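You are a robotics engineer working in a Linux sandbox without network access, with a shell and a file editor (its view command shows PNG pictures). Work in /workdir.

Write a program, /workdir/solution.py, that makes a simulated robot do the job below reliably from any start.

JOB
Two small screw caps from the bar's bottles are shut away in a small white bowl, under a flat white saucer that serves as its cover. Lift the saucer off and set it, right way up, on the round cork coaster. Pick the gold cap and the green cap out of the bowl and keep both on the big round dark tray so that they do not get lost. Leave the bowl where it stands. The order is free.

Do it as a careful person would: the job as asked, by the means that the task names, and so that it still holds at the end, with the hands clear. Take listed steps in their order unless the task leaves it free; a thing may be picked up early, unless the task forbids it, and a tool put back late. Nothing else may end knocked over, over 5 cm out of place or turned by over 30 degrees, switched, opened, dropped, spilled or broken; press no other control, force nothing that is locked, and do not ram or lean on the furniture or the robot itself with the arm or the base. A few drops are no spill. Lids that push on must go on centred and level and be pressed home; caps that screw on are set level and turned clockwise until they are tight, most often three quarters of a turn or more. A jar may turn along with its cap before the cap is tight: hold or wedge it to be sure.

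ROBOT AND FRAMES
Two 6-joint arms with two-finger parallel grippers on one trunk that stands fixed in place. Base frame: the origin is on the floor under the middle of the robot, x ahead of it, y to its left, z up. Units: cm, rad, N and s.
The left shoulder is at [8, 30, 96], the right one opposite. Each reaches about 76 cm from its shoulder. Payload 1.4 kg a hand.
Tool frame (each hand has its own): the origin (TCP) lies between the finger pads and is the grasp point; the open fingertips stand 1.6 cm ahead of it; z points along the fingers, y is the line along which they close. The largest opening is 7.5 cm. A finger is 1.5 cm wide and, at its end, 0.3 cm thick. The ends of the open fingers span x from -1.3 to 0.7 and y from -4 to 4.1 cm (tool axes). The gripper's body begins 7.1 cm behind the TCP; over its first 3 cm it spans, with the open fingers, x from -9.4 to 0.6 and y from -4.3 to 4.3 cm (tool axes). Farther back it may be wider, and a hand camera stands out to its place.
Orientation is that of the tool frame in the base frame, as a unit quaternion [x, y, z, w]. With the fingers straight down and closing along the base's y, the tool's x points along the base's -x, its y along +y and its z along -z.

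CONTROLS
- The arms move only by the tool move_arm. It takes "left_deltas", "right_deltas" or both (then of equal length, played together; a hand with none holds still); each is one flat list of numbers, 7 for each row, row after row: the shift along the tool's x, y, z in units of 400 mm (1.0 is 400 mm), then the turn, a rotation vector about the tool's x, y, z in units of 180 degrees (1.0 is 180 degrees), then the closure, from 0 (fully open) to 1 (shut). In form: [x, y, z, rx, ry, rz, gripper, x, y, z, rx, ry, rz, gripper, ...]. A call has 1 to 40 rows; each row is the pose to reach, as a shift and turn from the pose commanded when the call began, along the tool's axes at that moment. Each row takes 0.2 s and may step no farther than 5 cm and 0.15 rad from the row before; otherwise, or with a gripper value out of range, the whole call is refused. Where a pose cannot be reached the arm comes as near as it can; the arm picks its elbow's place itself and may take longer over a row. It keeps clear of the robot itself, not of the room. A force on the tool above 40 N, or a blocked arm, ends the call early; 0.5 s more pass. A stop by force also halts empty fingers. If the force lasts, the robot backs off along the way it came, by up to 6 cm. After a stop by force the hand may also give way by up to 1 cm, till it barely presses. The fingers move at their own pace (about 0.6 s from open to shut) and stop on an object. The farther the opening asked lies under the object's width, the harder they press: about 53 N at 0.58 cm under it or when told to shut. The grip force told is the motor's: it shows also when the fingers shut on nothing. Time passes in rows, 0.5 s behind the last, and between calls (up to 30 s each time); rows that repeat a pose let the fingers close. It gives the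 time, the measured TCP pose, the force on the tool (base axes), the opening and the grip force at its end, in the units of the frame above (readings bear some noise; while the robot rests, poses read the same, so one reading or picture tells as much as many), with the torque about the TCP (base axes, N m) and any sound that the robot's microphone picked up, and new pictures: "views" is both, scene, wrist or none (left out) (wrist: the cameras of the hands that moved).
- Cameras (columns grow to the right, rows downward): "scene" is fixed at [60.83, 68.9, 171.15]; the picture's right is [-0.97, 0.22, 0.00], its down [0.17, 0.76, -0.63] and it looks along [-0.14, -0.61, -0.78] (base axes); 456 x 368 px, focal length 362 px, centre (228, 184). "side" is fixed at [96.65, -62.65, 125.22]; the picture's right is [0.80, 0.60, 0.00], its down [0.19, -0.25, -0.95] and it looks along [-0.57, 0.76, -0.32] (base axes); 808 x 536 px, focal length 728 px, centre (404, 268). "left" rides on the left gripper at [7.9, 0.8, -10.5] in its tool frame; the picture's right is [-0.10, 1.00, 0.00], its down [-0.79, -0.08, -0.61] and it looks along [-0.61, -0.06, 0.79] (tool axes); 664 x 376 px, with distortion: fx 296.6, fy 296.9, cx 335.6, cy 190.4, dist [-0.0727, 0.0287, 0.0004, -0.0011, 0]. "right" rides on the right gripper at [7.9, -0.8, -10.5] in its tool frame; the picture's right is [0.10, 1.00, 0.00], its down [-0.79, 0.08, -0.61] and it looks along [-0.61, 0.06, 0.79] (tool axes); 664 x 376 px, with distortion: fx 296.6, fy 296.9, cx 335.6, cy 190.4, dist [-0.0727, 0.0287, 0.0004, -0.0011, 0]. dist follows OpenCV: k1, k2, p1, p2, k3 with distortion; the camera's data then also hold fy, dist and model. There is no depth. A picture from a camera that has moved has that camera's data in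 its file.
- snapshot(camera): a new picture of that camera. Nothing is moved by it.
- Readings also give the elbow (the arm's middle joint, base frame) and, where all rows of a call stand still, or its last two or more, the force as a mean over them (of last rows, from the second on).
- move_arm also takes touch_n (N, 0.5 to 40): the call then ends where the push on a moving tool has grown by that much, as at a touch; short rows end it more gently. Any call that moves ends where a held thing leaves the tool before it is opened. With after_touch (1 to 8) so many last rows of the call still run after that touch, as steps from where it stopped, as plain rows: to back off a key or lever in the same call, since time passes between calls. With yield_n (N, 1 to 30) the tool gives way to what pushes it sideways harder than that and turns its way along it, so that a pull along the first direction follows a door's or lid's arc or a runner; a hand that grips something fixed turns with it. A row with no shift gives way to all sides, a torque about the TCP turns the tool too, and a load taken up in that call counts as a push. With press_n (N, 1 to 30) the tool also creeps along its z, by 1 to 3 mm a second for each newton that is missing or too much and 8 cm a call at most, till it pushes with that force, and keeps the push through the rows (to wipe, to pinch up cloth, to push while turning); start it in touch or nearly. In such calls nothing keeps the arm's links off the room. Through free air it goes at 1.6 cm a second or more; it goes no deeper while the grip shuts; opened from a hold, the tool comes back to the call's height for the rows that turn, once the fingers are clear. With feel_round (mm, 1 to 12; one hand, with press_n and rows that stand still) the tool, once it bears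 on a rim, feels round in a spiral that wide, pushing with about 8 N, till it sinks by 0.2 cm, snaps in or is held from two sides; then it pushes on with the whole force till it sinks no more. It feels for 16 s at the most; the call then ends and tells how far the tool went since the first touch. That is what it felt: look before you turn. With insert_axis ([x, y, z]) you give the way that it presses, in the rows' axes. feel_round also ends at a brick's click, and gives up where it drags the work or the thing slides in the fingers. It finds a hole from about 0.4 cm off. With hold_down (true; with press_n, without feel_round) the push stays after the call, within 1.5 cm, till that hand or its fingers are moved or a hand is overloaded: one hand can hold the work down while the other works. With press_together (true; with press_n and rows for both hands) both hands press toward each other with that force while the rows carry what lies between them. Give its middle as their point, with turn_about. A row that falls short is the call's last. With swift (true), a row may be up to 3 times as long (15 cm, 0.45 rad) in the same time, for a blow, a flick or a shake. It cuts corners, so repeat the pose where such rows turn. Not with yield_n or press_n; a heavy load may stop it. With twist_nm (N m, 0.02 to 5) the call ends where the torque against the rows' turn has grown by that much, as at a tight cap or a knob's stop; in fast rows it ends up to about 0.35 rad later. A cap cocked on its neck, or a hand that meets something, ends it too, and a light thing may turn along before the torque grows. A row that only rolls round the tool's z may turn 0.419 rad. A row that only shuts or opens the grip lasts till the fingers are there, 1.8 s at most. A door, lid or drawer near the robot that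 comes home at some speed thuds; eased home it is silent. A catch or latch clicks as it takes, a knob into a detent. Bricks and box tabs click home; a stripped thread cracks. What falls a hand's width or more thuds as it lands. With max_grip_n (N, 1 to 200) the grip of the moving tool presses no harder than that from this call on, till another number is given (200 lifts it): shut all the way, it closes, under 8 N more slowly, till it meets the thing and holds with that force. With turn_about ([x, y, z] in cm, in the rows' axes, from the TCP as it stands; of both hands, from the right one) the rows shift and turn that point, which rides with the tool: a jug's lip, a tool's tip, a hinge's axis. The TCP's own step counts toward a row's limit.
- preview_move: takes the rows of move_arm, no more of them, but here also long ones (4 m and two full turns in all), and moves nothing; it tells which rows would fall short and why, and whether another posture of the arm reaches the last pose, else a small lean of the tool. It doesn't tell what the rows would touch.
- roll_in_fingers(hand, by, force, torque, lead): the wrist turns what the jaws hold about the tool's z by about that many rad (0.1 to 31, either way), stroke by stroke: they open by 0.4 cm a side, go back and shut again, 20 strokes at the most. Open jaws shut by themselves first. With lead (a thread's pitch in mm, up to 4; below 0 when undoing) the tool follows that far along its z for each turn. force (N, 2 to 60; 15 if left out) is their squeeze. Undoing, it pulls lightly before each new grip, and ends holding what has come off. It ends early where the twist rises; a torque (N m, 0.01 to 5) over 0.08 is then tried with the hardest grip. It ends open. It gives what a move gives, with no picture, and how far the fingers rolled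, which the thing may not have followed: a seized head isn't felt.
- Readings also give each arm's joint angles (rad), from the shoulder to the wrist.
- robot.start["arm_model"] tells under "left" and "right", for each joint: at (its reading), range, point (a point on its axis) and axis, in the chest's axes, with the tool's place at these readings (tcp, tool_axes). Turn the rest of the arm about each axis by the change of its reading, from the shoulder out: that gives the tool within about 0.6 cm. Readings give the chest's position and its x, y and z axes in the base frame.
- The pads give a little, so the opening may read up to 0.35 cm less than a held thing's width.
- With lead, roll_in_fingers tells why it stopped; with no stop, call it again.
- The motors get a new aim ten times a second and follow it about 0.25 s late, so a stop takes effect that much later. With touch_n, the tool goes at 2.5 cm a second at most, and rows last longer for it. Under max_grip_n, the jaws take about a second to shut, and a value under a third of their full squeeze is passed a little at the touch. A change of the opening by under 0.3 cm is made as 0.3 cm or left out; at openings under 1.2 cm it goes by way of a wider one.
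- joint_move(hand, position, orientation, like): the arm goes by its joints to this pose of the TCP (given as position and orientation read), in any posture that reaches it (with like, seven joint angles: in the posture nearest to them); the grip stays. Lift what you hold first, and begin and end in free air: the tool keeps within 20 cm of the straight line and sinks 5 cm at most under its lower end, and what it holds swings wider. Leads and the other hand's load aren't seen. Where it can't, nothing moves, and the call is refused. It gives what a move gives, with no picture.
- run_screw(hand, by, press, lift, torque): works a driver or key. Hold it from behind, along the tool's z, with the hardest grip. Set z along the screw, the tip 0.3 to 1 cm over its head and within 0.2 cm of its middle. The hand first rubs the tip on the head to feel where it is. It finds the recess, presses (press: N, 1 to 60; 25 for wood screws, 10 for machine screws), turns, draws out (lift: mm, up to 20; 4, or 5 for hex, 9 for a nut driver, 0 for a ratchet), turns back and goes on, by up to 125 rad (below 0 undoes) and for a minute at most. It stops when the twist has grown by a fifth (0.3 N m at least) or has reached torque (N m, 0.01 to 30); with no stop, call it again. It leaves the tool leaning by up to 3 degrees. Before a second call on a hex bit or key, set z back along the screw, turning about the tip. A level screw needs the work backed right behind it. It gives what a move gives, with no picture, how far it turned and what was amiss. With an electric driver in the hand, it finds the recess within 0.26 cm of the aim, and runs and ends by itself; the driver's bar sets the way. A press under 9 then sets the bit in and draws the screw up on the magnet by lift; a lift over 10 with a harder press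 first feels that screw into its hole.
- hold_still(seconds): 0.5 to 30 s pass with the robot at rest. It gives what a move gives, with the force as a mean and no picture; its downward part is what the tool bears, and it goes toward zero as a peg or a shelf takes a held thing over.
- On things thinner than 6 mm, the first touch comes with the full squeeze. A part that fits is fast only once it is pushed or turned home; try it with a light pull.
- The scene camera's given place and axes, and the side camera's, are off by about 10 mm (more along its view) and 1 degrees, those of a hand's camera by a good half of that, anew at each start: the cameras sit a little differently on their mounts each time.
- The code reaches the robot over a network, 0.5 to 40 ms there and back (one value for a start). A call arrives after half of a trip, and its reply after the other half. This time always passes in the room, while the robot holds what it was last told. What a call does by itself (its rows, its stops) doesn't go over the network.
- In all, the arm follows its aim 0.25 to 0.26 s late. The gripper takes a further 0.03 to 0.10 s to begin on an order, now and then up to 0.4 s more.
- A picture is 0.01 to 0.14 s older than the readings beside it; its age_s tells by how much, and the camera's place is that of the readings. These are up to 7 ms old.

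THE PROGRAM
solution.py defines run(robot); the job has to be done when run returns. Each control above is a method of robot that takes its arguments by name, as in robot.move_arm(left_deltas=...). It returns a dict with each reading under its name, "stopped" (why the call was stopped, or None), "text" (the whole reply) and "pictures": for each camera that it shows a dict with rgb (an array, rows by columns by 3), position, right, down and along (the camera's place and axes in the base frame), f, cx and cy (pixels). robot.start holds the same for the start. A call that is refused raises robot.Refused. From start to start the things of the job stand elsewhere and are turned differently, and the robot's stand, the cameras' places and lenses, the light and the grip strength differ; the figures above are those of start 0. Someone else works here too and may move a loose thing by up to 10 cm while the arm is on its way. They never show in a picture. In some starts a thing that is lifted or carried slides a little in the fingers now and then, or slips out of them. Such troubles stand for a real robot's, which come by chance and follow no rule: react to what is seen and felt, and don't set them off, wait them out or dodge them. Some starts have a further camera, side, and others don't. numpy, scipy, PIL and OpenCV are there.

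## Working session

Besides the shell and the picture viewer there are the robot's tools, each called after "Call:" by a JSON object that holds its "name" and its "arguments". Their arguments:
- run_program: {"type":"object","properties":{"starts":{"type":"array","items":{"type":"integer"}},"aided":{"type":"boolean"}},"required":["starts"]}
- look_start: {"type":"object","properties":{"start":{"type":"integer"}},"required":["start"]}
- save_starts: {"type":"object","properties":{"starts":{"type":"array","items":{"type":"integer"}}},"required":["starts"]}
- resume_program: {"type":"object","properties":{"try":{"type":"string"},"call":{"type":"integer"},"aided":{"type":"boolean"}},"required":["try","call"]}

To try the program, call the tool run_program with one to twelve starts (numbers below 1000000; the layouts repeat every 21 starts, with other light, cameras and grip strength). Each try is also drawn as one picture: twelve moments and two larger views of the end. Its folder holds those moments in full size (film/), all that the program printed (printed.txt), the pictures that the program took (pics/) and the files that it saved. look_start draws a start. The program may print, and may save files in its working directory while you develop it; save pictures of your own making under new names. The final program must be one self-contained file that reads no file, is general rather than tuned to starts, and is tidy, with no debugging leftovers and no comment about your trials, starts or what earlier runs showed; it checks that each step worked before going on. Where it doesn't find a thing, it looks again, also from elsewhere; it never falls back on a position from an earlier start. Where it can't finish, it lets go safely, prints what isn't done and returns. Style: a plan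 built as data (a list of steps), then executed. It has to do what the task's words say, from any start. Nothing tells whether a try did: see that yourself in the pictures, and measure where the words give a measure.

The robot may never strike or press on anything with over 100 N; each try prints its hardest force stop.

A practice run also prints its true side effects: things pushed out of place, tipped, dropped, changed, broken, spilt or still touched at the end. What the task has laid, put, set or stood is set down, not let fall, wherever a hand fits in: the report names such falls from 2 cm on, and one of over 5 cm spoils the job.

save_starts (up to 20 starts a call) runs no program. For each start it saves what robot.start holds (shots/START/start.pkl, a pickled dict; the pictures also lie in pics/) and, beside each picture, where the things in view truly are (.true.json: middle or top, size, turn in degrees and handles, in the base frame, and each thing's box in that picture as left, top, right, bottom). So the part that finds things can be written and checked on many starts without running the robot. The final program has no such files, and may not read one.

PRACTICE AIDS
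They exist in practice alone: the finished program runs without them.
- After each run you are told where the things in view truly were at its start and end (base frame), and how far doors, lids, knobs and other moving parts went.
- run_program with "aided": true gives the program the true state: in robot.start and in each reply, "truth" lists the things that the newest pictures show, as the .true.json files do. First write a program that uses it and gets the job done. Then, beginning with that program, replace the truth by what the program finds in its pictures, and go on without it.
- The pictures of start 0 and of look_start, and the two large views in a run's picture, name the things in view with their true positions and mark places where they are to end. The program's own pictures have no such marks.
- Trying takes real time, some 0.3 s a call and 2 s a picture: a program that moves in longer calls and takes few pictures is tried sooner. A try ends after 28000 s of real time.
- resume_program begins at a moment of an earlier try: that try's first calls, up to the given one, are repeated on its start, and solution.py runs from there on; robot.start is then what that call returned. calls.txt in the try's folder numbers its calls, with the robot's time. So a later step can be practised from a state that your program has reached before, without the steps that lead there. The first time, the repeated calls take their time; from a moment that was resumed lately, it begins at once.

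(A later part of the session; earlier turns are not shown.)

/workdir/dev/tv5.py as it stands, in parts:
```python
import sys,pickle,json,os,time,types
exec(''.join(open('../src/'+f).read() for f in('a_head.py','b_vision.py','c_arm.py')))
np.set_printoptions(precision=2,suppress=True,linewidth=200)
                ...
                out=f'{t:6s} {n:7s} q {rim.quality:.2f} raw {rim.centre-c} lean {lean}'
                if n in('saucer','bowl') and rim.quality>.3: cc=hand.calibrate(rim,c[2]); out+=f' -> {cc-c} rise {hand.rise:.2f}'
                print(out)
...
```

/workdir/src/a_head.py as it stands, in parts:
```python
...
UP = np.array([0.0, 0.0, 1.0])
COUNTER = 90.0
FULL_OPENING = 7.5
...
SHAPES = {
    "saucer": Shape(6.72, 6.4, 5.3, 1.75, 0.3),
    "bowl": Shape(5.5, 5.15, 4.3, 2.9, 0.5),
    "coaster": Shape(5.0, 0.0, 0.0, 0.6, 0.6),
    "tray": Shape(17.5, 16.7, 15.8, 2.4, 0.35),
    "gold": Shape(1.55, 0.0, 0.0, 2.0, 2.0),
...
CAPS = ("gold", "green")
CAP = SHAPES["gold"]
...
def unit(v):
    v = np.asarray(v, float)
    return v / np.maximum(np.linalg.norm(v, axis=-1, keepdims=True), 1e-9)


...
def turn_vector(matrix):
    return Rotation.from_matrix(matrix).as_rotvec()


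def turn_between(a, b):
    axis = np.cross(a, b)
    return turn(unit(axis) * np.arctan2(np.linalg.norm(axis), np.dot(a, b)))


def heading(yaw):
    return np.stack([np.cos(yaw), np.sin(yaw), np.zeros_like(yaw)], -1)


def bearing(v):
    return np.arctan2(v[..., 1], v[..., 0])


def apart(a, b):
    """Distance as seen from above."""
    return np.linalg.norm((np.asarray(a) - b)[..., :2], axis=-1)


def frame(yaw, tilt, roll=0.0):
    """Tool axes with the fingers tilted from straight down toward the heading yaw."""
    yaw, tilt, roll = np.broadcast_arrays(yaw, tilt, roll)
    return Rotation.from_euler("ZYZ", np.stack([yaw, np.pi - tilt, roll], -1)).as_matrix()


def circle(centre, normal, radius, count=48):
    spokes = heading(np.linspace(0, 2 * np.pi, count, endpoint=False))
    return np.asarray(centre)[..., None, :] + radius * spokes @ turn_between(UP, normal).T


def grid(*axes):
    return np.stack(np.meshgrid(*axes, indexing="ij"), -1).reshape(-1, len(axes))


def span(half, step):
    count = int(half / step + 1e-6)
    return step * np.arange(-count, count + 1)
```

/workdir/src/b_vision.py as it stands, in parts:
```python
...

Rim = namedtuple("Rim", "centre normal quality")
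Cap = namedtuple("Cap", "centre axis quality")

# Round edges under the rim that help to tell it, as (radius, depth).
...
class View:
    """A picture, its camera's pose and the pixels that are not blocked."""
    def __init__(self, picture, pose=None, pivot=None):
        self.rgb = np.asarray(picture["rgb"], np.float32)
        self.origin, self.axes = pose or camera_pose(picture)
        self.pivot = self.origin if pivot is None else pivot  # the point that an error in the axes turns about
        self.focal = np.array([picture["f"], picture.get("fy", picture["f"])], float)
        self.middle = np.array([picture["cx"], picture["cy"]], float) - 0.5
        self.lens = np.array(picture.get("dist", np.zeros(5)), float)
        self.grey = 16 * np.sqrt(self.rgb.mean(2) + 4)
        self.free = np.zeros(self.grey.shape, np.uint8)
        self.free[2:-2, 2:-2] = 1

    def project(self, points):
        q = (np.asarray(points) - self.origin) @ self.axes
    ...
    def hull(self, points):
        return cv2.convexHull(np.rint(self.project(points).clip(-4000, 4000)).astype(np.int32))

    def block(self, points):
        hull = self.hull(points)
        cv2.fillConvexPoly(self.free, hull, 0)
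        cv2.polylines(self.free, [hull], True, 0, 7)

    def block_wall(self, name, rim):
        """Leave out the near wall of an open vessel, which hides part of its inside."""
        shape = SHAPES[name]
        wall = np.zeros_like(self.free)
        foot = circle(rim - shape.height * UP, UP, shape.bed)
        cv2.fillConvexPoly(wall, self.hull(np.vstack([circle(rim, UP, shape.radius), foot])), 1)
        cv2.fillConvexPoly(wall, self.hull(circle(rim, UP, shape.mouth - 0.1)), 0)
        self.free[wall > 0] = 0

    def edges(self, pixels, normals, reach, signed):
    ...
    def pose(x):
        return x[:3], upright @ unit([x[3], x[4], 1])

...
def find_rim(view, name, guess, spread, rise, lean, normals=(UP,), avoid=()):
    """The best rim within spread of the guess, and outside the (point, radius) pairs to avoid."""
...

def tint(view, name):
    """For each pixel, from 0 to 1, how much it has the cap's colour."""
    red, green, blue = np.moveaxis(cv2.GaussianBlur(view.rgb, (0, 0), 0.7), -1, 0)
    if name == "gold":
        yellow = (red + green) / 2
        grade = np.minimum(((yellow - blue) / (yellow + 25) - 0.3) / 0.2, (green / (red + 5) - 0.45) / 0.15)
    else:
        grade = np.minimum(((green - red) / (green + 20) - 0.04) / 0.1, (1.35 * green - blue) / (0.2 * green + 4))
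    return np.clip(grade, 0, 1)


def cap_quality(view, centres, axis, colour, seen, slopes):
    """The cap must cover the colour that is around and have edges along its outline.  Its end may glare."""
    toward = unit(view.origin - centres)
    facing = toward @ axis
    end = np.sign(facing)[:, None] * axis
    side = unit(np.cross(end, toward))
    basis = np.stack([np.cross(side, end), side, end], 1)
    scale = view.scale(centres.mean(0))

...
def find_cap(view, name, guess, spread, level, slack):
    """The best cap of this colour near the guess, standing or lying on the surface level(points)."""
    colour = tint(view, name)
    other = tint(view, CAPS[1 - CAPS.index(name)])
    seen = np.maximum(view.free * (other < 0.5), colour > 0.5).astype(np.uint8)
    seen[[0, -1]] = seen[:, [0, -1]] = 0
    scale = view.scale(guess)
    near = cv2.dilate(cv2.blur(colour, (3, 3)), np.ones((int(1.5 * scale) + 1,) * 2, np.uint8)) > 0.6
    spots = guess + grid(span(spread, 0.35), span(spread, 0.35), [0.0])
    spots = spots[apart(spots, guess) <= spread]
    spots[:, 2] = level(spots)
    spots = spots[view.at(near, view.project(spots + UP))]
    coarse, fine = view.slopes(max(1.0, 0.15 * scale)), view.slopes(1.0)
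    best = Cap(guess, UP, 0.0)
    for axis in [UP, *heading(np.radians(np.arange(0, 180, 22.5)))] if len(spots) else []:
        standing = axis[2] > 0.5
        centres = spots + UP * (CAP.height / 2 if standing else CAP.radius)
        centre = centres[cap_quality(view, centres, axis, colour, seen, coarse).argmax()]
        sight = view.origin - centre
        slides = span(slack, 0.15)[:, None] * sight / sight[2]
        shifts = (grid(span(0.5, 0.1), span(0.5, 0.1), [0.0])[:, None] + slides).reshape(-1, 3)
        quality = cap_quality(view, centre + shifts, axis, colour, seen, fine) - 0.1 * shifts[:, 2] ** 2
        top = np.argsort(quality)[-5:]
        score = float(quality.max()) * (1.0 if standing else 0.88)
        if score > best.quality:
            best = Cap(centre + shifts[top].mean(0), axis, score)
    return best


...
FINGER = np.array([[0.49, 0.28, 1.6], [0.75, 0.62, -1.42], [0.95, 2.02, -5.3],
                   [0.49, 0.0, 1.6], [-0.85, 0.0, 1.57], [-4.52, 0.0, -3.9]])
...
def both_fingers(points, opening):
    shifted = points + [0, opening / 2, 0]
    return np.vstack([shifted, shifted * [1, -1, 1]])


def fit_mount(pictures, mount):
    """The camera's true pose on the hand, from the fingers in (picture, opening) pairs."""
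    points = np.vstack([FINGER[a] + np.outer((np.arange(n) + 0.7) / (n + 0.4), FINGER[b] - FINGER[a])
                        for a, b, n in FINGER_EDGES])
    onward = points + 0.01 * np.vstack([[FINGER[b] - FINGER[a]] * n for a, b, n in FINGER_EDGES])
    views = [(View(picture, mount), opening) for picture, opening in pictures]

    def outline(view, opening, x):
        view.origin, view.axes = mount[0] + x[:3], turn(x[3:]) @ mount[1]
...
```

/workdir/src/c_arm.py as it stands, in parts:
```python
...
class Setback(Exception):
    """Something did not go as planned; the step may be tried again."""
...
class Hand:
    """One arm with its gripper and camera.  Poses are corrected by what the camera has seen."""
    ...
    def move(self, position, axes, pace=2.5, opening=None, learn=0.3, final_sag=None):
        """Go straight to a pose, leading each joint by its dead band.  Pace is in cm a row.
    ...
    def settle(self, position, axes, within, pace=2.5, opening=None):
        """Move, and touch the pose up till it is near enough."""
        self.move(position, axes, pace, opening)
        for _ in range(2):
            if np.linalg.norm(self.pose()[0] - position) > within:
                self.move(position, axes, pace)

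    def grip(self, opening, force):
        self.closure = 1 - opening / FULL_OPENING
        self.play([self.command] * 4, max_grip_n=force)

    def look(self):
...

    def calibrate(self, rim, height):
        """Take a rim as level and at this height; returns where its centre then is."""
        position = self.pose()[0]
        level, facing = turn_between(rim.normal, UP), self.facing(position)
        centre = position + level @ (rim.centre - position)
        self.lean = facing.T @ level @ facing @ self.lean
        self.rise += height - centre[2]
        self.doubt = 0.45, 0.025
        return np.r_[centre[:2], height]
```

```bash
cd /workdir/src && python3 - <<'EOF'
s=open('b_vision.py').read()
s=s.replace('''Rim = namedtuple("Rim", "centre normal quality")
Cap = namedtuple("Cap", "centre axis quality")
''','''# The middle of a round thing's rim, or of a cap, with its axis and how well it matched.
Sighting = namedtuple("Sighting", "centre axis quality")
''').replace("Rim(","Sighting(").replace("Cap(","Sighting(")
s=s.replace('''        self.free[2:-2, 2:-2] = 1
''','''        self.free[2:-2, 2:-2] = 1
        self.white = np.zeros_like(self.free)  # where the inside of the bowl is
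''')
s=s.replace('''        wall = np.zeros_like(self.free)
''','''        wall, mouth = np.zeros_like(self.free), np.zeros_like(self.free)
''').replace('''        cv2.fillConvexPoly(wall, self.hull(circle(rim, UP, shape.mouth - 0.1)), 0)
        self.free[wall > 0] = 0
''','''        cv2.fillConvexPoly(mouth, self.hull(circle(rim, UP, shape.mouth - 0.1)), 1)
        self.free[wall > mouth] = 0
        if name == "bowl":
            self.white = mouth * self.free
''')
a=s.index('def tint'); b=s.index('def cap_quality')
s=s[:a]+'''def tints(view):
    """For each cap and pixel, from 0 to 1, how much the pixel has the cap's colour."""
    red, green, blue = np.moveaxis(cv2.GaussianBlur(view.rgb, (0, 0), 0.7), -1, 0)
    yellow = (red + green) / 2
    gold = np.minimum(((yellow - blue) / (yellow + 25) - 0.3) / 0.2, (green / (red + 5) - 0.45) / 0.15).clip(0, 1)
    leaf = np.minimum(((green - red) / (green + 20) - 0.04) / 0.1, (1.35 * green - blue) / (0.2 * green + 4))
    if view.white.any():
        dark = np.minimum((0.45 - red / np.median(red[view.white > 0])) / 0.12, (green / (red + 5) - 0.78) / 0.08)
        leaf = np.maximum(leaf, view.white * dark)
        gold = gold * (1 - view.white * dark.clip(0, 1))
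    return {"gold": gold, "green": leaf.clip(0, 1)}


'''+s[b:]
s=s.replace('''    colour = tint(view, name)
    other = tint(view, CAPS[1 - CAPS.index(name)])
''','''    colours = tints(view)
    colour = colours.pop(name)
    other, = colours.values()
''')
open('b_vision.py','w').write(s)
s=open('c_arm.py').read()
s=s.replace("rim.normal","rim.axis")
open('c_arm.py','w').write(s)
s=open('../dev/tv5.py').read()
s=s.replace("rim.normal","rim.axis")
open('../dev/tv5.py','w').write(s)
EOF
cat > d_plan.py <<'EOF'
# ---------------------------------------------------------------- poses

PINCH_TILT = np.radians(34)  # the slant of the saucer's wall
PINCH_OPENING = 2.4
CAP_OPENING = 4.8
LEAST_MARGIN = 0.3
LEANS = [UP] + [unit(UP + slope * way) for slope in (0.25, 0.5) for way in heading(np.arange(8) * np.pi / 4)]

Choice = namedtuple("Choice", "score yaw tilt roll")
Hold = namedtuple("Hold", "name centre axis")  # a held thing's pose in the tool frame


def hand_points(hand, opening):
    """Points on the fingers, and on the body and camera, in the tool frame."""
    backs = [[-0.9, 0.3, 1.6], [-4.6, 1.5, -3.9], [0.9, 0.0, -6.4], [0.9, 2.0, -7.0]]
    corners = np.vstack([FINGER, backs])
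    edges = ((0, 1), (1, 2), (2, 9), (3, 8), (0, 6), (4, 5), (6, 7))
    finger = np.vstack([np.linspace(corners[a], corners[b], 12) for a, b in edges])
    body = grid(np.linspace(-9.4, 0.6, 6), np.linspace(-4.6, 4.6, 5), [-7.1, -10.0])
    camera = hand.mount[0] + 1.5 * unit(grid(*[[-1.0, 0.0, 1.0]] * 3))
    return both_fingers(finger, opening), np.vstack([body, camera])


def clearance(position, axes, points, things):
    """How far the tool's points keep from these things, for each pose."""
    points = position[..., None, :] + points @ np.swapaxes(axes, -1, -2)
    least = np.full(position.shape[:-1], 10.0)
    for name, thing in things.items():
        shape = SHAPES[name]
        top = thing.centre[2] + (CAP.height / 2 if name in CAPS else 0)
        r, above = apart(points, thing.centre), points[..., 2] - top
        beside = r - shape.radius
        if shape.mouth:
            beside = np.maximum(beside, np.interp(above, [shape.floor - shape.height, 0], [shape.bed, shape.mouth]) - r)
        gap = np.where((beside > 0) & (above > 0), np.hypot(beside, above), np.maximum(beside, above))
        least = np.minimum(least, gap.min(-1))
    return least


def lowest(position, axes, points):
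    return position[..., 2] + (axes[..., 2, :] @ points.T).min(-1)


def reach_score(margin):
    return 1.5 * np.minimum(margin, 1.8) - 100 * (margin < LEAST_MARGIN)


def viewpoint(hand, target, tilt, roll, distance, turned=0.0):
    """A pose that shows the target clear of the fingers, as near to this tilt and distance as is in reach."""
    tilts, distances = grid(np.radians(np.arange(10, 60, 2.0)), distance + np.arange(0, 30, 2.0)).T
    axes = frame(bearing(target - hand.arm.base) + turned, tilts, roll)
    aim = np.radians(23)
    ahead = hand.mount[0] * [1, 0, 1] + np.outer(distances, [-np.sin(aim), 0, np.cos(aim)])
    position = target - np.einsum("nij,nj->ni", axes, ahead)
    score = reach_score(hand.margin(position, axes)) - 8 * np.abs(tilts - tilt) - 0.25 * (distances - distance)
    best = score.argmax()
    return position[best], axes[best]


def usual_pinch(roll):
    """The saucer in the tool frame when its near wall lies between the pads."""
    axes = frame(0.0, PINCH_TILT, roll)
    return Hold("saucer", 6.55 * axes[0] + [0, 0, 0.25], axes[2])


def pinch_pose(centre, normal, yaw, roll, hold):
    """The tool pose that has the held saucer's rim at this centre and normal."""
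    usual = frame(0.0, PINCH_TILT, roll)
    axes = turn_between(UP, normal) @ frame(yaw, np.pi) @ turn_between(usual @ hold.axis, UP) @ usual
    return centre - axes @ hold.centre, axes


def choose_pinch(hand, centre, normal, roll, hold, others):
    """The best side from which to hold the saucer at this place."""
    turned = np.radians(np.arange(-60, 61, 5.0))
    yaw = bearing(centre - hand.arm.base) + turned
    position, axes = pinch_pose(centre, normal, yaw, roll, hold)
    margin = np.min([hand.margin(position + shift, axes) for shift in (0, 2 * UP, -5 * axes[..., 2])], 0)
    fingers, body = hand_points(hand, PINCH_OPENING)
    score = (reach_score(margin) - 1.5 * np.abs(turned)
             + 3 * np.minimum(clearance(position, axes, fingers, others), 1.0)
             + np.minimum(clearance(position, axes, body, others), 2.0)
             + 3 * np.minimum(lowest(position, axes, fingers) - COUNTER, 0.0))
    best = score.argmax()
    return Choice(score[best], yaw[best], PINCH_TILT, roll)


def cap_foot(cap):
    return cap.centre - UP * (CAP.height / 2 if cap.axis[2] > 0.5 else CAP.radius)


def cap_pose(foot, yaw, tilt):
    """The tool pose that has a cap between the pads and the fingertips just off the floor."""
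    yaw, tilt = np.broadcast_arrays(yaw, tilt)
    height = 0.45 + 0.55 * np.sin(tilt) + 1.6 * np.cos(tilt)
    return foot - 0.45 * heading(yaw) + height[..., None] * UP, frame(yaw, tilt)


def withdrawn(position, axes, height):
    """Raised by this height and drawn back a little, as the slanting fingers need in a vessel."""
    return position + height * (UP - 0.4 * unit(axes[..., 2] * [1, 1, 0]))


def cap_scores(hand, foot, yaw, tilt, others, finger_room):
    position, axes = cap_pose(foot, yaw, tilt)
    margin = np.minimum(hand.margin(position, axes), hand.margin(withdrawn(position, axes, 4), axes) + 0.3)
    fingers, body = hand_points(hand, CAP_OPENING)
    body_room = np.minimum(clearance(position, axes, body, others), lowest(position, axes, body) - COUNTER)
    return (reach_score(margin) + np.minimum(body_room, 2.0) - 10 * (body_room < 0.3)
            + 2 * np.minimum(clearance(position, axes, fingers, others) / finger_room, 1.0))


def choose_pick(hand, cap, others):
    turned, tilt = grid(np.radians(np.arange(-60, 61, 5.0)), np.radians(np.arange(24, 55, 2.0))).T
    yaw = bearing(cap.centre - hand.arm.base) + turned
    score = cap_scores(hand, cap_foot(cap), yaw, tilt, others, 0.6) - 2 * tilt - 0.3 * np.abs(turned)
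    if cap.axis[2] < 0.5:
        score -= 1.5 * np.abs(np.sin(2 * (yaw - bearing(cap.axis))))
    best = score.argmax()
    return Choice(score[best], yaw[best], tilt[best], 0.0)


def choose_drop(hand, spots, merit, tilt, others):
    """The best of these spots for a cap that was picked with this tilt."""
    index, turned, tipped = grid(np.arange(len(spots)), [0.0, -0.3, 0.3], [0.0, -0.15, 0.15]).T
    index = index.astype(int)
    yaw = bearing(spots[index] - hand.arm.base) + turned
    score = (cap_scores(hand, spots[index], yaw, tilt + tipped, others, 2.5)
             + merit[index] - 0.7 * np.abs(turned) - 8 * np.abs(tipped))
    best = score.argmax()
    return spots[index[best]], Choice(score[best], yaw[best], tilt + tipped[best], 0.0)


EOF
cat > e_job.py <<'EOF'
# ---------------------------------------------------------------- the job

GOOD = 0.33  # the least quality of a sighting that is believed
WORK_AREA = np.array([55.0, 0.0, COUNTER])


class Job:
    """What is known of the things, and the means to find and move them."""

    def __init__(self, robot):
        self.robot = robot
        self.hands = [Hand(robot, name) for name in ("right", "left")]
        self.cameras = [name for name in ("scene", "side") if name in robot.start["pictures"]]
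        self.things = {}
        self.covered = True  # the saucer has not been touched yet
        self.setbacks = 0

    # ---- what is where

    def height(self, name):
        """Height of a thing's rim if that is sure, else None."""
        if name == "saucer":
            return COUNTER + SHAPES["bowl"].height + SHAPES["saucer"].height if self.covered else None
        return COUNTER + SHAPES[name].height

    def level(self, points):
        """Height of the surface that a cap would lie on at these points."""
        level = np.full(np.shape(points)[:-1], COUNTER)
        for name in ("coaster", "tray", "bowl", "saucer"):
            if name in self.things:
                shape, centre = SHAPES[name], self.things[name].centre
                level = np.where(apart(points, centre) < shape.radius, centre[2] - shape.height + shape.floor, level)
        return level

    def others(self, *names):
        return {name: thing for name, thing in self.things.items() if name not in names}

    def inside(self, name, vessel):
        return (name in self.things and vessel in self.things
                and apart(self.things[name].centre, self.things[vessel].centre) < SHAPES[vessel].mouth)

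    def note(self, name, sighting):
        """Keep a sighting.  What lies in or on the thing is taken to have moved with it."""
        if name in ("bowl", "tray"):
            for cap in CAPS:
                if self.inside(cap, name):
                    shift = sighting.centre - self.things[name].centre
                    self.things[cap] = self.things[cap]._replace(centre=self.things[cap].centre + shift)
        if name == "saucer" and self.covered:
            self.things["bowl"] = sighting._replace(centre=np.r_[sighting.centre[:2], self.height("bowl")])
        self.things[name] = sighting

    def lookalikes(self, name):
        """Places where another bright round thing could be taken for this one."""
        others = {"coaster": {"bowl": 7.0, "saucer": 2.2}, "bowl": {"saucer": 6.0, "coaster": 6.0}}.get(name, {})
        return [(self.things[other].centre, radius) for other, radius in others.items() if other in self.things]

    # ---- looking

    def fixed_views(self):
        return [View(self.robot.snapshot(camera=name)["pictures"][name]) for name in self.cameras]

    def glance(self, views, name, guess, spread):
        """Where each fixed camera sees a thing, or None."""
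        height = self.height(name) or guess[2]
        sightings = []
        for view in views:
            rim = find_rim(view, name, np.r_[guess[:2], height], spread, 1.6, 0.02, avoid=self.lookalikes(name))
            sight = rim.centre - view.origin
            rim = rim._replace(centre=rim.centre + sight * (height - rim.centre[2]) / sight[2], axis=UP)
            sightings.append(rim if rim.quality > GOOD else None)
        return sightings

    def sight(self, hand, name, spread, guess=None, view=None):
        """Find a thing with the hand's camera; a thing that stands level also corrects the hand."""
        view = view or hand.look()
        guess = self.things[name].centre if guess is None else guess
        height = self.height(name)
        if height is None:
            rim = find_rim(view, name, guess, spread, 1.2, 0.1, [self.things[name].axis if name in self.things else UP])
            if rim.quality < 0.55:
                rim = max(rim, find_rim(view, name, guess, min(spread, 8), 1.2, 0.15, LEANS), key=lambda r: r.quality)
        else:
            if name == "coaster" and "saucer" in self.things:
                saucer = self.things["saucer"]
                view.block(circle(saucer.centre, saucer.axis, SHAPES["saucer"].radius + 0.2))
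            rim = find_rim(view, name, np.r_[guess[:2], height], spread, *hand.doubt, avoid=self.lookalikes(name))
        if rim.quality < GOOD:
            return False
        if height is not None:
            centre = np.r_[rim.centre[:2], height] if name == "tray" else hand.calibrate(rim, height, view)
            rim = rim._replace(centre=centre, axis=UP)
        self.note(name, rim)
        return True

    def locate(self, name, views=None):
        """Find a thing anywhere: with the fixed cameras, else by looking round with the hands."""
        guess = WORK_AREA + 2.5 * UP
        sightings = [rim for rim in self.glance(views or self.fixed_views(), name, guess, 50) if rim]
        if sightings:
            return self.note(name, max(sightings, key=lambda rim: rim.quality))
        for hand in self.hands[::-1] if name == "tray" else self.hands:
            inward = -np.sign(hand.arm.base[1])
            for yaw, tilt, out in ((0.3, 0.4, 34), (-0.05, 0.3, 28), (0.65, 0.5, 36)):
                way = heading(inward * yaw)
                self.travel(hand, hand.arm.base + out * way + (COUNTER + 20) * UP, frame(inward * yaw, tilt), FULL_OPENING)
                if self.sight(hand, name, 26, hand.arm.base + (out + 16) * way + guess[2] * UP):
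                    return None
        raise Setback(f"the {name} cannot be found")

    def inspect(self, hand, name, tilt, roll, distance):
        """Look closely at a thing, from a second side if need be, and follow it if it has been moved."""
        for lost in (False, True):
            if lost or name not in self.things:
                self.things.pop(name, None)
                self.locate(name)
            for turned, further in ((0.0, 0), (0.0, 0), (0.45, 6), (-0.45, 6)):
                expected = self.things[name].centre
                self.travel(hand, *viewpoint(hand, expected, tilt, roll, distance + further, turned), FULL_OPENING)
                view = hand.look()
                if self.sight(hand, name, 4, view=view) or self.sight(hand, name, 14, view=view):
                    if apart(self.things[name].centre, expected) < 4:
                        return view
        raise Setback(f"the {name} is not seen from close by")

    # ---- moving about

    def travel(self, hand, position, axes, opening=None):
        """Go to a pose, passing above everything on the counter, with the other hand out of the way."""
        for other in self.hands:
            if other is not hand and not other.parked and not other.holds:
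                self.park(other)
        self.cross(hand, position, axes, opening)

    def cross(self, hand, position, axes, opening=None):
        safe = 5.5 + max([thing.centre[2] for thing in self.things.values()], default=COUNTER + 5)
        start, start_axes = hand.pose()
        if apart(start, position) > 8:
            if start[2] < safe - 1:
                hand.move(withdrawn(start, start_axes, safe - start[2]), start_axes)
            if position[2] < safe - 1:
                hand.move(withdrawn(position, axes, safe - position[2]), axes, opening=opening)
        hand.move(position, axes, opening=opening)

    def park(self, hand):
        yaw = 0.6 * np.sign(hand.arm.base[1])
        self.cross(hand, hand.arm.base + 30 * heading(yaw) + (COUNTER + 16) * UP, frame(yaw, 0.35), FULL_OPENING)
        hand.parked = True

    def raise_hands(self):
        for hand in self.hands:
            position, axes = hand.pose()
            if position[2] < COUNTER + 10:
                hand.move(np.r_[position[:2], COUNTER + 11], axes)
            self.park(hand)

    def find_things(self):
        views = self.fixed_views()
        for name in ("saucer", "coaster", "tray"):
            if name not in self.things:
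                self.locate(name, views)

    # ---- the saucer

    def move_saucer(self):
        hand, roll = self.choose_saucer_hand()
        self.inspect(hand, "coaster", PINCH_TILT, roll, 24)
        correction = hand.lean, hand.rise
        self.inspect(hand, "saucer", PINCH_TILT, roll, 25)
        yaw = self.pinch_saucer(hand, roll)
        unloaded = hand.sag
        self.lift_saucer(hand, yaw, roll)
        self.carry_saucer(hand, yaw, roll, correction, unloaded)
        self.check_saucer(hand, roll)

    def choose_saucer_hand(self):
        saucer, coaster = self.things["saucer"], self.things["coaster"]
        others, options = self.others("saucer", "coaster"), []
        for hand in self.hands:
            roll = np.sign(hand.arm.base[1]) * np.pi / 2 * (-1) ** (self.setbacks // 2)
            ends = ((saucer.centre, saucer.axis), (coaster.centre + SHAPES["saucer"].height * UP, UP))
            score = sum(choose_pinch(hand, *end, roll, usual_pinch(roll), others).score for end in ends)
            options.append((score, hand, roll))
        return max(options, key=lambda option: option[0])[1:]

    def pinch_saucer(self, hand, roll):
        """Close in on the saucer's near wall, looking at each stage, and take it between the pads."""
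        hold, saucer = usual_pinch(roll), self.things["saucer"]
        choice = choose_pinch(hand, saucer.centre, saucer.axis, roll, hold, self.others("saucer"))
        if choice.score < -50:
            raise Setback("the saucer is out of reach")

        def goal(back):
            saucer = self.things["saucer"]
            position, axes = pinch_pose(saucer.centre, saucer.axis, choice.yaw, roll, hold)
            return position - back * axes[:, 2], axes

        def look_again(within):
            expected = self.things["saucer"].centre
            if not self.sight(hand, "saucer", 2.5) or apart(self.things["saucer"].centre, expected) > within:
                raise Setback("the saucer is not where it was")

        low = lowest(*goal(0), hand_points(hand, PINCH_OPENING)[0]) < COUNTER + 0.3
        self.travel(hand, *goal(6), 1.7 if low else PINCH_OPENING)
        look_again(3.0)
        hand.settle(*goal(2.3), within=0.35, pace=1.2)
        look_again(1.2)
        for _ in range(4):
            hand.move(*goal(0), pace=0.7, learn=0.0)
            look_again(1.2)
            position, axes = hand.pose()
            if np.all(np.abs(axes.T @ (goal(0)[0] - position)) < [0.7, 0.45, 0.24]):
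                break
        self.covered = False
        hand.holds = hold
        hand.grip(0.0, 200)
        if not 0.1 < hand.opening < 0.9:
            raise Setback("the fingers did not get the saucer's wall")
        return choice.yaw

    def watch_saucer(self, hand):
        """See how the saucer sits in the fingers now."""
        position, axes = hand.pose()
        view, hold = hand.look(), hand.holds
        centre, normal = position + axes @ hold.centre, axes @ hold.axis
        rim = find_rim(view, "saucer", centre, 1.5, 0.8, 0.12, [normal])
        if rim.quality < 0.5:
            rim = max(rim, find_rim(view, "saucer", centre, 4, 1.2, 0.15, LEANS), key=lambda r: r.quality)
        if hand.opening < 0.1:
            raise Setback("the saucer has slipped from the fingers")
        if rim.quality > GOOD:
            centre, normal = rim.centre, rim.axis
            hand.holds = Hold("saucer", axes.T @ (centre - position), axes.T @ normal)
        self.things["saucer"] = Sighting(centre, normal, rim.quality)

    def hover_saucer(self, hand, centre, yaw, roll, within, learn=0.5):
        """Hold the saucer level with its rim at this centre."""
        for _ in range(4):
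            hand.move(*pinch_pose(centre, UP, yaw, roll, hand.holds), pace=1.2, learn=learn)
            self.watch_saucer(hand)
            saucer = self.things["saucer"]
            if np.all(np.abs(saucer.centre - centre) < within) and saucer.axis[2] > np.cos(0.05):
                return

    def lift_saucer(self, hand, yaw, roll):
        centre = self.things["saucer"].centre
        position, axes = hand.pose()
        hand.move(position + 2.4 * UP, axes, pace=0.8, learn=0.8)
        self.watch_saucer(hand)
        self.hover_saucer(hand, np.r_[centre[:2], self.carry_height(centre, centre)], yaw, roll, [1.5, 1.5, 0.45])

    def carry_height(self, start, end):
        """Height of the saucer's rim at which it passes just over what stands between these points."""
        way = np.linspace(start, end, 20)
        tops = [thing.centre[2] + (name in CAPS) for name, thing in self.others("saucer").items()
                if apart(way, thing.centre).min() < SHAPES[name].radius + SHAPES["saucer"].radius - 0.5]
        return max(tops + [self.height("coaster")]) + SHAPES["saucer"].height + 1.2

    def carry_saucer(self, hand, yaw, roll, correction, unloaded):
        """Carry the saucer low over the counter, and set it on the coaster."""
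        start, coaster = self.things["saucer"].centre, self.things["coaster"].centre
        rest = coaster + SHAPES["saucer"].height * UP
        choice = choose_pinch(hand, rest, UP, roll, hand.holds, self.others("saucer", "coaster"))
        if choice.score < -50:
            raise Setback("the coaster is out of reach")
        height = self.carry_height(start, rest)
        share = min(1.0, 13.0 / max(apart(start, rest), 1.0))
        if share < 0.85:
            clear = np.r_[(start + share * (rest - start))[:2], height]
            hand.move(*pinch_pose(clear, UP, yaw + share * (choice.yaw - yaw), roll, hand.holds), pace=1.8, learn=0.5)
            self.watch_saucer(hand)
            height = self.carry_height(clear, rest)
        hand.lean, hand.rise = correction
        self.hover_saucer(hand, np.r_[rest[:2], height], choice.yaw, roll, [0.35, 0.35, 0.7])
        self.things["saucer"] = Sighting(rest, UP, 0.0)
        hand.move(*pinch_pose(rest - 0.2 * UP, UP, choice.yaw, roll, hand.holds), pace=0.35, learn=0.0, final_sag=unloaded)
        self.release(hand)

    def check_saucer(self, hand, roll):
        """See where the saucer stands.  A coaster that shows anywhere is not under it."""
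        view = self.inspect(hand, "saucer", PINCH_TILT, roll, 27)
        self.sight(hand, "coaster", 13, view=view)

    def saucer_is_placed(self):
        saucer, coaster = self.things.get("saucer"), self.things.get("coaster")
        return bool(saucer and coaster and not self.covered and saucer.quality > GOOD
                    and apart(saucer.centre, coaster.centre) < 2.0 and saucer.axis[2] > np.cos(0.1))

    # ---- the caps

    def caps_on_tray(self):
        return [name for name in CAPS if self.inside(name, "tray") and self.things[name].quality > GOOD]

    def spot_cap(self, view, name, guess, spread, slack):
        """Find a cap in a picture; tells whether it was there."""
        for vessel in ("bowl", "tray"):
            view.block_wall(vessel, self.things[vessel].centre)
        cap = find_cap(view, name, np.r_[guess[:2], self.level(guess)], spread, self.level, slack)
        if cap.quality > GOOD:
            self.things[name] = cap
        return cap.quality > GOOD

    def nearest_hand(self, point):
        return min(self.hands, key=lambda hand: apart(point, hand.arm.base))

    def seek_caps(self, names):
        """Look for these caps where they were last, then in the bowl, around it and on the tray."""
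        bowl, tray = self.things["bowl"].centre, self.things["tray"].centre
        places = [self.things.pop(name).centre for name in names if name in self.things]
        across = unit((tray - bowl) * [1, 1, 0])
        for place in places + [bowl, bowl + 10 * across, tray, bowl - 10 * across, bowl - [9, 0, 0]]:
            hand = self.nearest_hand(place)
            if apart(place, self.things["bowl"].centre) < SHAPES["bowl"].radius:
                view = self.inspect(hand, "bowl", 0.3, 0.0, 21)
                place, spread, slack = self.things["bowl"].centre, SHAPES["bowl"].bed - 1.0, 0.0
            else:
                self.travel(hand, *viewpoint(hand, place, 0.3, 0.0, 27), FULL_OPENING)
                view, spread, slack = hand.look(), 16, 0.6
                self.sight(hand, "bowl", 3, view=view)
            names = [name for name in names if not self.spot_cap(view, name, place, spread, slack)]
            if not names or len(names) < len(CAPS) - len(self.caps_on_tray()):
                return
        raise Setback(f"the {' and the '.join(names)} cap cannot be found")

    def tray_drop(self, hand, name, tilt):
        tray = self.things["tray"].centre
        offsets = grid(span(12, 1.5), span(12, 1.5), [0.0])
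        spots = tray + offsets[apart(offsets, 0) <= 12]
        spots[:, 2] = self.level(tray)
        return choose_drop(hand, spots, -0.015 * apart(spots, tray) ** 2, tilt, self.others(name))

    def choose_cap(self, names):
        """The cap, and the hand for it, that make the easiest way to the tray."""
        options = []
        for name in names:
            for hand in self.hands:
                pick = choose_pick(hand, self.things[name], self.others(name))
                if pick.score > -50:
                    drop = self.tray_drop(hand, name, pick.tilt)[1]
                    nearness = -0.05 * apart(self.things[name].centre, 0)
                    options.append((pick.score + max(drop.score, -20) + nearness + 0.3 * (not hand.parked), name, hand, pick))
        if not options:
            raise Setback("no cap is within reach")
        return max(options, key=lambda option: option[0])[1:]

    def move_cap(self):
        if self.inside("bowl", "saucer"):
            raise Setback("the bowl is still covered")
        self.seek_caps([name for name in CAPS if name not in self.caps_on_tray()])
        name, hand, choice = self.choose_cap([name for name in CAPS if name in self.things and name not in self.caps_on_tray()])
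        tilt = self.pick_cap(hand, name, choice)
        self.carry_cap(hand, name, tilt)
        self.check_caps(hand, self.things[name].centre)

    def follow_cap(self, hand, name, within):
        """Look again at the cap that the hand is nearing."""
        view, before = hand.look(), self.things[name]
        in_bowl = self.inside(name, "bowl")
        steady = self.sight(hand, "bowl", min(within, 3), view=view)
        carried = self.things[name]
        found = self.spot_cap(view, name, carried.centre, within, 0.0 if steady and in_bowl else 0.6)
        if in_bowl and steady and self.things[name].quality < 0.5:
            self.things[name] = carried
        if not found and not (in_bowl and steady) or apart(self.things[name].centre, before.centre) > within:
            raise Setback(f"the {name} cap is not where it was")

    def pick_cap(self, hand, name, choice):
        def goal(above):
            position, axes = cap_pose(cap_foot(self.things[name]), choice.yaw, choice.tilt)
            return withdrawn(position, axes, above), axes

        position, axes = goal(7.5)
        self.travel(hand, position - 2 * heading(choice.yaw), axes, FULL_OPENING)
        self.follow_cap(hand, name, 4.0)
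        choice = choose_pick(hand, self.things[name], self.others(name))
        if choice.score < -50:
            raise Setback(f"the {name} cap is out of the {hand.name} hand's reach")
        hand.settle(*goal(3.3), within=0.4, pace=1.5, opening=CAP_OPENING)
        self.follow_cap(hand, name, 1.5)
        hand.move(*goal(1.6), pace=0.7)
        for _ in range(3):
            hand.move(*goal(0), pace=0.5, learn=0.0)
            if np.all(np.abs(hand.pose()[0] - goal(0)[0]) < 0.35):
                break
        position, axes = hand.pose()
        hand.holds = Hold(name, axes.T @ (cap_foot(self.things[name]) - position) * [1, 0, 1], axes[2])
        hand.grip(0.0, 15)
        if not 1.5 < hand.opening < 3.7:
            raise Setback(f"the fingers did not get the {name} cap")
        return choice.tilt

    def carry_cap(self, hand, name, tilt):
        """Lift the cap just over the rims, and stand it on the tray."""
        height = self.height("bowl") + 1.1
        position, axes = hand.pose()
        hand.move(withdrawn(position, axes, height - cap_foot(self.things[name])[2]), axes, pace=1.0)
        for attempt in range(3):
            spot, choice = self.tray_drop(hand, name, tilt)
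            if choice.score < -50:
                raise Setback(f"the tray is out of the {hand.name} hand's reach")
            axes = frame(choice.yaw, choice.tilt)
            position = spot - axes @ hand.holds.centre
            hand.move(withdrawn(position, axes, height - spot[2]), axes, pace=2.0)
            expected = self.things["tray"].centre
            view = hand.look()
            self.sight(hand, "tray", 12, view=view)
            if apart(self.things["tray"].centre, expected) < 2.5:
                break
        if hand.opening < 1.2:
            raise Setback(f"the {name} cap has slipped from the fingers")
        self.things[name] = Sighting(spot + UP, UP, 0.0)
        hand.move(position + 0.8 * UP, axes, pace=1.0)
        hand.move(position - 0.2 * UP, axes, pace=0.4, learn=0.0)
        self.release(hand)

    def check_caps(self, hand, place):
        """See which caps lie on the tray."""
        self.travel(hand, *viewpoint(hand, place, 0.35, 0.0, 27), FULL_OPENING)
        view = hand.look()
        self.sight(hand, "tray", 12, view=view)
        for name in CAPS:
            if self.inside(name, "tray") and not self.spot_cap(view, name, self.things["tray"].centre, 15, 0.6):
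                self.things[name] = self.things[name]._replace(quality=0.0)

    # ---- letting go

    def release(self, hand):
        """Open the fingers round a thing that stands, and draw them away."""
        saucer = hand.holds.name == "saucer"
        hand.holds = None
        hand.grip(PINCH_OPENING if saucer else CAP_OPENING, 200)
        position, axes = hand.pose()
        hand.move(position - 4 * axes[:, 2] if saucer else withdrawn(position, axes, 4), axes, pace=0.8, learn=0.0)

    def recover(self):
        """After a setback: set down what is held, and get the hands clear."""
        self.setbacks += 1
        for hand in self.hands:
            hold, (position, axes) = hand.holds, hand.pose()
            if hold:
                saucer = hold.name == "saucer"
                place = position + axes @ hold.centre
                self.things.pop(hold.name, None)
                rest = np.r_[place[:2], self.level(place) + (SHAPES["saucer"].height if saucer else 0)]
                self.things[hold.name] = Sighting(rest + UP, UP, 0.0)
                hand.sag = np.zeros(6)
                if hand.opening > (0.1 if saucer else 1.2):
                    hand.move(position + rest - place, axes, pace=0.5, learn=0.0)
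                    self.release(hand)
                    continue
                hand.holds = None
            if position[2] < COUNTER + 9:
                hand.move(position - 5 * axes[:, 2] + UP, axes, pace=1.0, learn=0.0)

    def park_hands(self):
        for hand in self.hands:
            if not hand.parked:
                self.park(hand)


# ---------------------------------------------------------------- the plan

Step = namedtuple("Step", "aim act done")
ATTEMPTS = 5

PLAN = [
    Step("raise the hands", Job.raise_hands,
         lambda job: all(hand.pose()[0][2] > COUNTER + 14 for hand in job.hands)),
    Step("find the saucer, the coaster and the tray", Job.find_things,
         lambda job: {"saucer", "coaster", "tray"} <= set(job.things)),
    Step("set the saucer on the coaster", Job.move_saucer, Job.saucer_is_placed),
    Step("put one cap on the tray", Job.move_cap, lambda job: len(job.caps_on_tray()) >= 1),
    Step("put the other cap on the tray", Job.move_cap, lambda job: len(job.caps_on_tray()) == 2),
    Step("take the hands clear", Job.park_hands, lambda job: all(hand.parked for hand in job.hands)),
]


def carry_out(job, step):
    for _ in range(ATTEMPTS):
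        if step.done(job):
            break
        try:
            step.act(job)
        except (Setback, job.robot.Refused) as setback:
            print(f"While trying to {step.aim}: {setback}")
            job.recover()
    return step.done(job)


def run(robot):
    job = Job(robot)
    for step in PLAN:
        if not carry_out(job, step):
            print(f"Not done: {step.aim}")
EOF
python3 - <<'EOF'
s=open('/workdir/src/c_arm.py').read()
s=s.replace('''    def calibrate(self, rim, height):
        """Take a rim as level and at this height; returns where its centre then is."""
        position = self.pose()[0]
''','''    def calibrate(self, rim, height, view):
        """Take a rim as level and at this height, and set the view right; returns the rim's centre."""
        position = view.pivot
''').replace('''        self.rise += height - centre[2]
''','''        self.rise += height - centre[2]
        view.pivot = position + (height - centre[2]) * UP
        view.origin, view.axes = view.pivot + level @ (view.origin - position), level @ view.axes
''')
open('/workdir/src/c_arm.py','w').write(s)
s=open('/workdir/dev/tv5.py').read()
s=s.replace("hand.calibrate(rim,c[2])","hand.calibrate(rim,c[2],v)")
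open('/workdir/dev/tv5.py','w').write(s)
EOF
cat > z_dev.py <<'EOF'


# ======== development logging (not part of the final program)
import pickle, sys, time, traceback
np.set_printoptions(precision=2, suppress=True, linewidth=220)
_run = run
_LOG, _TXT, _T = [], [], {}
_NAMES = {'saucer': 'lemon slice dish', 'coaster': 'spare coaster', 'tray': 'round tray', 'bowl': 'berry bowl'}
def _say(*a): _TXT.append(' '.join(str(x) for x in a))
def _where():
    f = sys._getframe(2); n = []
    while f:
        if isinstance(f.f_locals.get('self'), Job): n.append(f.f_code.co_name)
        f = f.f_back
    return '/'.join(n[::-1][1:] or n)
class _Robot:
    def __init__(s, r):
        s.r = r; s.start = r.start; s.Refused = r.Refused; s.n = 0; s.t = 0; s.keep('start', {}, r.start)
    def keep(s, what, kw, r):
        _LOG.append((what, _where(), kw, r)); s.t = r.get('time_s', s.t)
        caps = [t for t in r.get('truth') or [] if t['name'] == 'lid']
        if caps: _T['caps'] = caps
        for t in r.get('truth') or []:
            n = t['name']
            if n in _NAMES.values():
                if n in _T and 'dish' not in n and np.linalg.norm(np.subtract(t['centre'], _T[n]['centre'])) > .35: _say('  !!MOVED', n, _T[n]['centre'], t['centre'], 't', s.t)
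                _T[n] = t
        for l in r.get('text', '').split('\n'):
            if 'heard' in l or 'reach' in l: _say('  !!TEXT', l)
        return r
    def move_arm(s, **kw): s.n += 1; return s.keep('move', kw, s.r.move_arm(**kw))
    def snapshot(s, **kw): s.n += 1; return s.keep('snap', kw, s.r.snapshot(**kw))
_play, _move, _find_rim, _find_cap, _cal = Hand.play, Hand.move, find_rim, find_cap, Hand.calibrate
def _m(h, p, R, *a, **k):
    w = _where()
    try: _move(h, p, R, *a, **k)
    finally:
        q, Q = h.pose()
        _say(f'#{h.robot.n} t{h.robot.t:.0f} {w} {h.name[0]} to {p.round(1)} tilt {np.degrees(np.arccos(-R[2,2])):.0f} m {h.margin(p,R):.1f} err {q-p} {np.degrees(np.linalg.norm(turn_vector(Q@R.T))):.1f} sag {(h.sag*1000).round()[1:4]} open {h.opening} F {np.linalg.norm(h.reading[h.name+"_force"]):.0f}')
def _r(view, name, guess, spread, *a, **k):
    r = _find_rim(view, name, guess, spread, *a, **k); t = _T.get(_NAMES[name])
    tr = '' if not t else f'true-err {r.centre - t["centre"] - (SHAPES[name].height - t["size"][2] / 2) * UP} tilt {t["tilt"]}'
    _say(f'     {_where().split("/")[-1]} {name} ±{spread} q {r.quality:.2f} d {r.centre-guess} lean {np.degrees(r.axis[:2]).round(1)} {tr}'); return r
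def _c(view, name, guess, spread, *a):
    r = _find_cap(view, name, guess, spread, *a)
    tr = min([r.centre - t['centre'] for t in _T.get('caps', [])], key=np.linalg.norm, default='')
    _say(f'     {name} ±{spread} q {r.quality:.2f} at {r.centre} axis {r.axis.round(1)} true-err {tr}'); return r
def _k(h, *a):
    c = _cal(h, *a); _say(f'       cal {c[:2]} rise {h.rise:.2f} lean {np.degrees(turn_vector(h.lean)).round(1)}'); return c
Hand.move, find_rim, find_cap, Hand.calibrate = _m, _r, _c, _k
_print = print
def print(*a): _say('!!', *a); _print(*a)
def run(robot):
    r = _Robot(robot)
    try: _run(r)
    except Exception: print(traceback.format_exc())
    finally:
        _print('t', r.t, 'calls', r.n, [l.strip() for l in _TXT if '  !!' in l][:6])
        open('trace.txt', 'w').write('\n'.join(_TXT) + '\n'); pickle.dump(_LOG, open('log.pkl', 'wb'))
EOF
cat > /workdir/mk.sh <<'EOF'
#!/bin/bash
cd /workdir/src; cat a_head.py b_vision.py c_arm.py d_plan.py e_job.py > ../solution.py
[ "$1" = final ] || cat z_dev.py >> ../solution.py
cd ..; python3 -c "import solution" && wc -l solution.py
EOF
chmod +x /workdir/mk.sh; /workdir/mk.sh; cd ../dev; python3 tv5.py 004_start6 004_start9 | grep -E "green|gold" | head -14
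```

```text
1268 solution.py
          gold   q 0.67 err [-0.24 -0.2   0.  ] axis [0. 0. 1.]
          green  q 0.39 err [-1.6  -0.76  0.55] axis [0.92 0.38 0.  ]
          gold   q 0.74 err [ 0.02 -0.1   0.  ] axis [0. 0. 1.]
          green  q 0.61 err [-0.02 -0.21  0.  ] axis [0. 0. 1.]
          gold   q 0.72 err [-0.12  0.2   0.  ] axis [0. 0. 1.]
          green  q 0.70 err [-0.18  0.13  0.  ] axis [0. 0. 1.]
          green  q 0.35 err [1.58 2.51 0.55] axis [0.92 0.38 0.  ]
          gold   q 0.62 err [0.99 1.83 0.13] axis [0. 0. 1.]
          green  q 0.66 err [-0.18  0.11  0.  ] axis [0. 0. 1.]
          green  q 0.65 err [-0.03  0.21  0.  ] axis [0. 0. 1.]
          green  q 0.64 err [-0.03  0.46  0.  ] axis [0. 0. 1.]
          gold   q 0.71 err [ 0.26  1.24 -0.2 ] axis [0. 0. 1.]
          green  q 0.81 err [ 0.23  0.96 -0.17] axis [0. 0. 1.]
          gold   q 0.55 err [-0.27  0.65  0.  ] axis [0. 0. 1.]
```

Call:
{"name": "run_program", "arguments": {"starts": [2], "aided": true}}

```text
start 2: the program did not end by itself; ended at 9 s after 5 calls; force stops 0; side effects: none; picture: runs/006_start2/film.png
truly, at the start (base frame, cm): lemon slice dish middle [53.0, 4.0, 93.8], turned 90.0 degrees; spare coaster middle [53.1, -18.3, 90.3], turned -143.0 degrees; round tray middle [45.5, 36.4, 91.2], turned 95.0 degrees; bar spoon middle [66.6, -29.5, 91.4], turned 91.0 degrees; berry bowl middle [53.0, 4.0, 91.4], turned 90.0 degrees; top bar drawer unit drawer middle [59.5, -49.5, 77.7], slid to 0.0 (shut 0.0, open 47.5); spirit measure middle [69.5, -12.5, 95.4], turned 90.0 degrees
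truly, at the end (base frame, cm): lemon slice dish middle [53.0, 4.0, 93.8], turned 90.0 degrees; spare coaster middle [53.1, -18.3, 90.3], turned -143.0 degrees; round tray middle [45.5, 36.4, 91.2], turned 95.0 degrees; lemon half middle [49.0, -61.5, 94.0], turned -170.0 degrees; lemon half middle [43.0, -70.0, 94.0], turned 140.0 degrees; wooden board middle [46.5, -70.0, 91.1], turned 93.0 degrees; shot glass middle [65.5, -56.5, 93.0], turned 90.0 degrees; juice beaker middle [64.0, -66.0, 94.3], turned 90.0 degrees; top bar drawer unit drawer middle [59.5, -49.5, 77.7], slid to 0.0 (shut 0.0, open 47.5); bar spoon middle [66.6, -29.5, 91.4], turned 91.0 degrees
truly, parts that move: top bar drawer unit drawer slides from 0 (shut) to 475 (open) mm: 0 at the start, 0 to 0 on the way, 0 at the end
```

```bash
cd /workdir; ls runs/006_start2; cat runs/006_start2/printed.txt | tail -20; cat runs/006_start2/calls.txt | cut -c1-200; wc -l src/*; python3 -c "
import solution,pickle,time,numpy as np,resource
d=pickle.load(open('shots/2/start.pkl','rb')); v=solution.View(d['pictures']['scene']); t=time.time()
print(solution._find_rim(v,'saucer',np.array([55,0,94.65]),50,1.6,.02),time.time()-t,resource.getrusage(0).ru_maxrss/1e3)
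print(solution._find_rim(v,'tray',np.array([55,0,92.4]),50,1.6,.02),time.time()-t,resource.getrusage(0).ru_maxrss/1e3)"
```

```text
calls.txt
film
film.png
pics
printed.txt
solution.py
1 2.6 s move_arm
2 6.3 s move_arm
3 9.2 s move_arm
4 9.2 s snapshot
5 9.2 s snapshot
   86 src/a_head.py
  320 src/b_vision.py
  176 src/c_arm.py
  133 src/d_plan.py
  494 src/e_job.py
   59 src/z_dev.py
 1268 total
Sighting(centre=array([54.03,  4.96, 95.01]), axis=array([-0.,  0.,  1.]), quality=0.7472409598761329) 1.02964448928833 652.788
Sighting(centre=array([45.63, 36.82, 90.74]), axis=array([-0., -0.,  1.]), quality=0.4809594790688799) 9.761284112930298 3645.352
```

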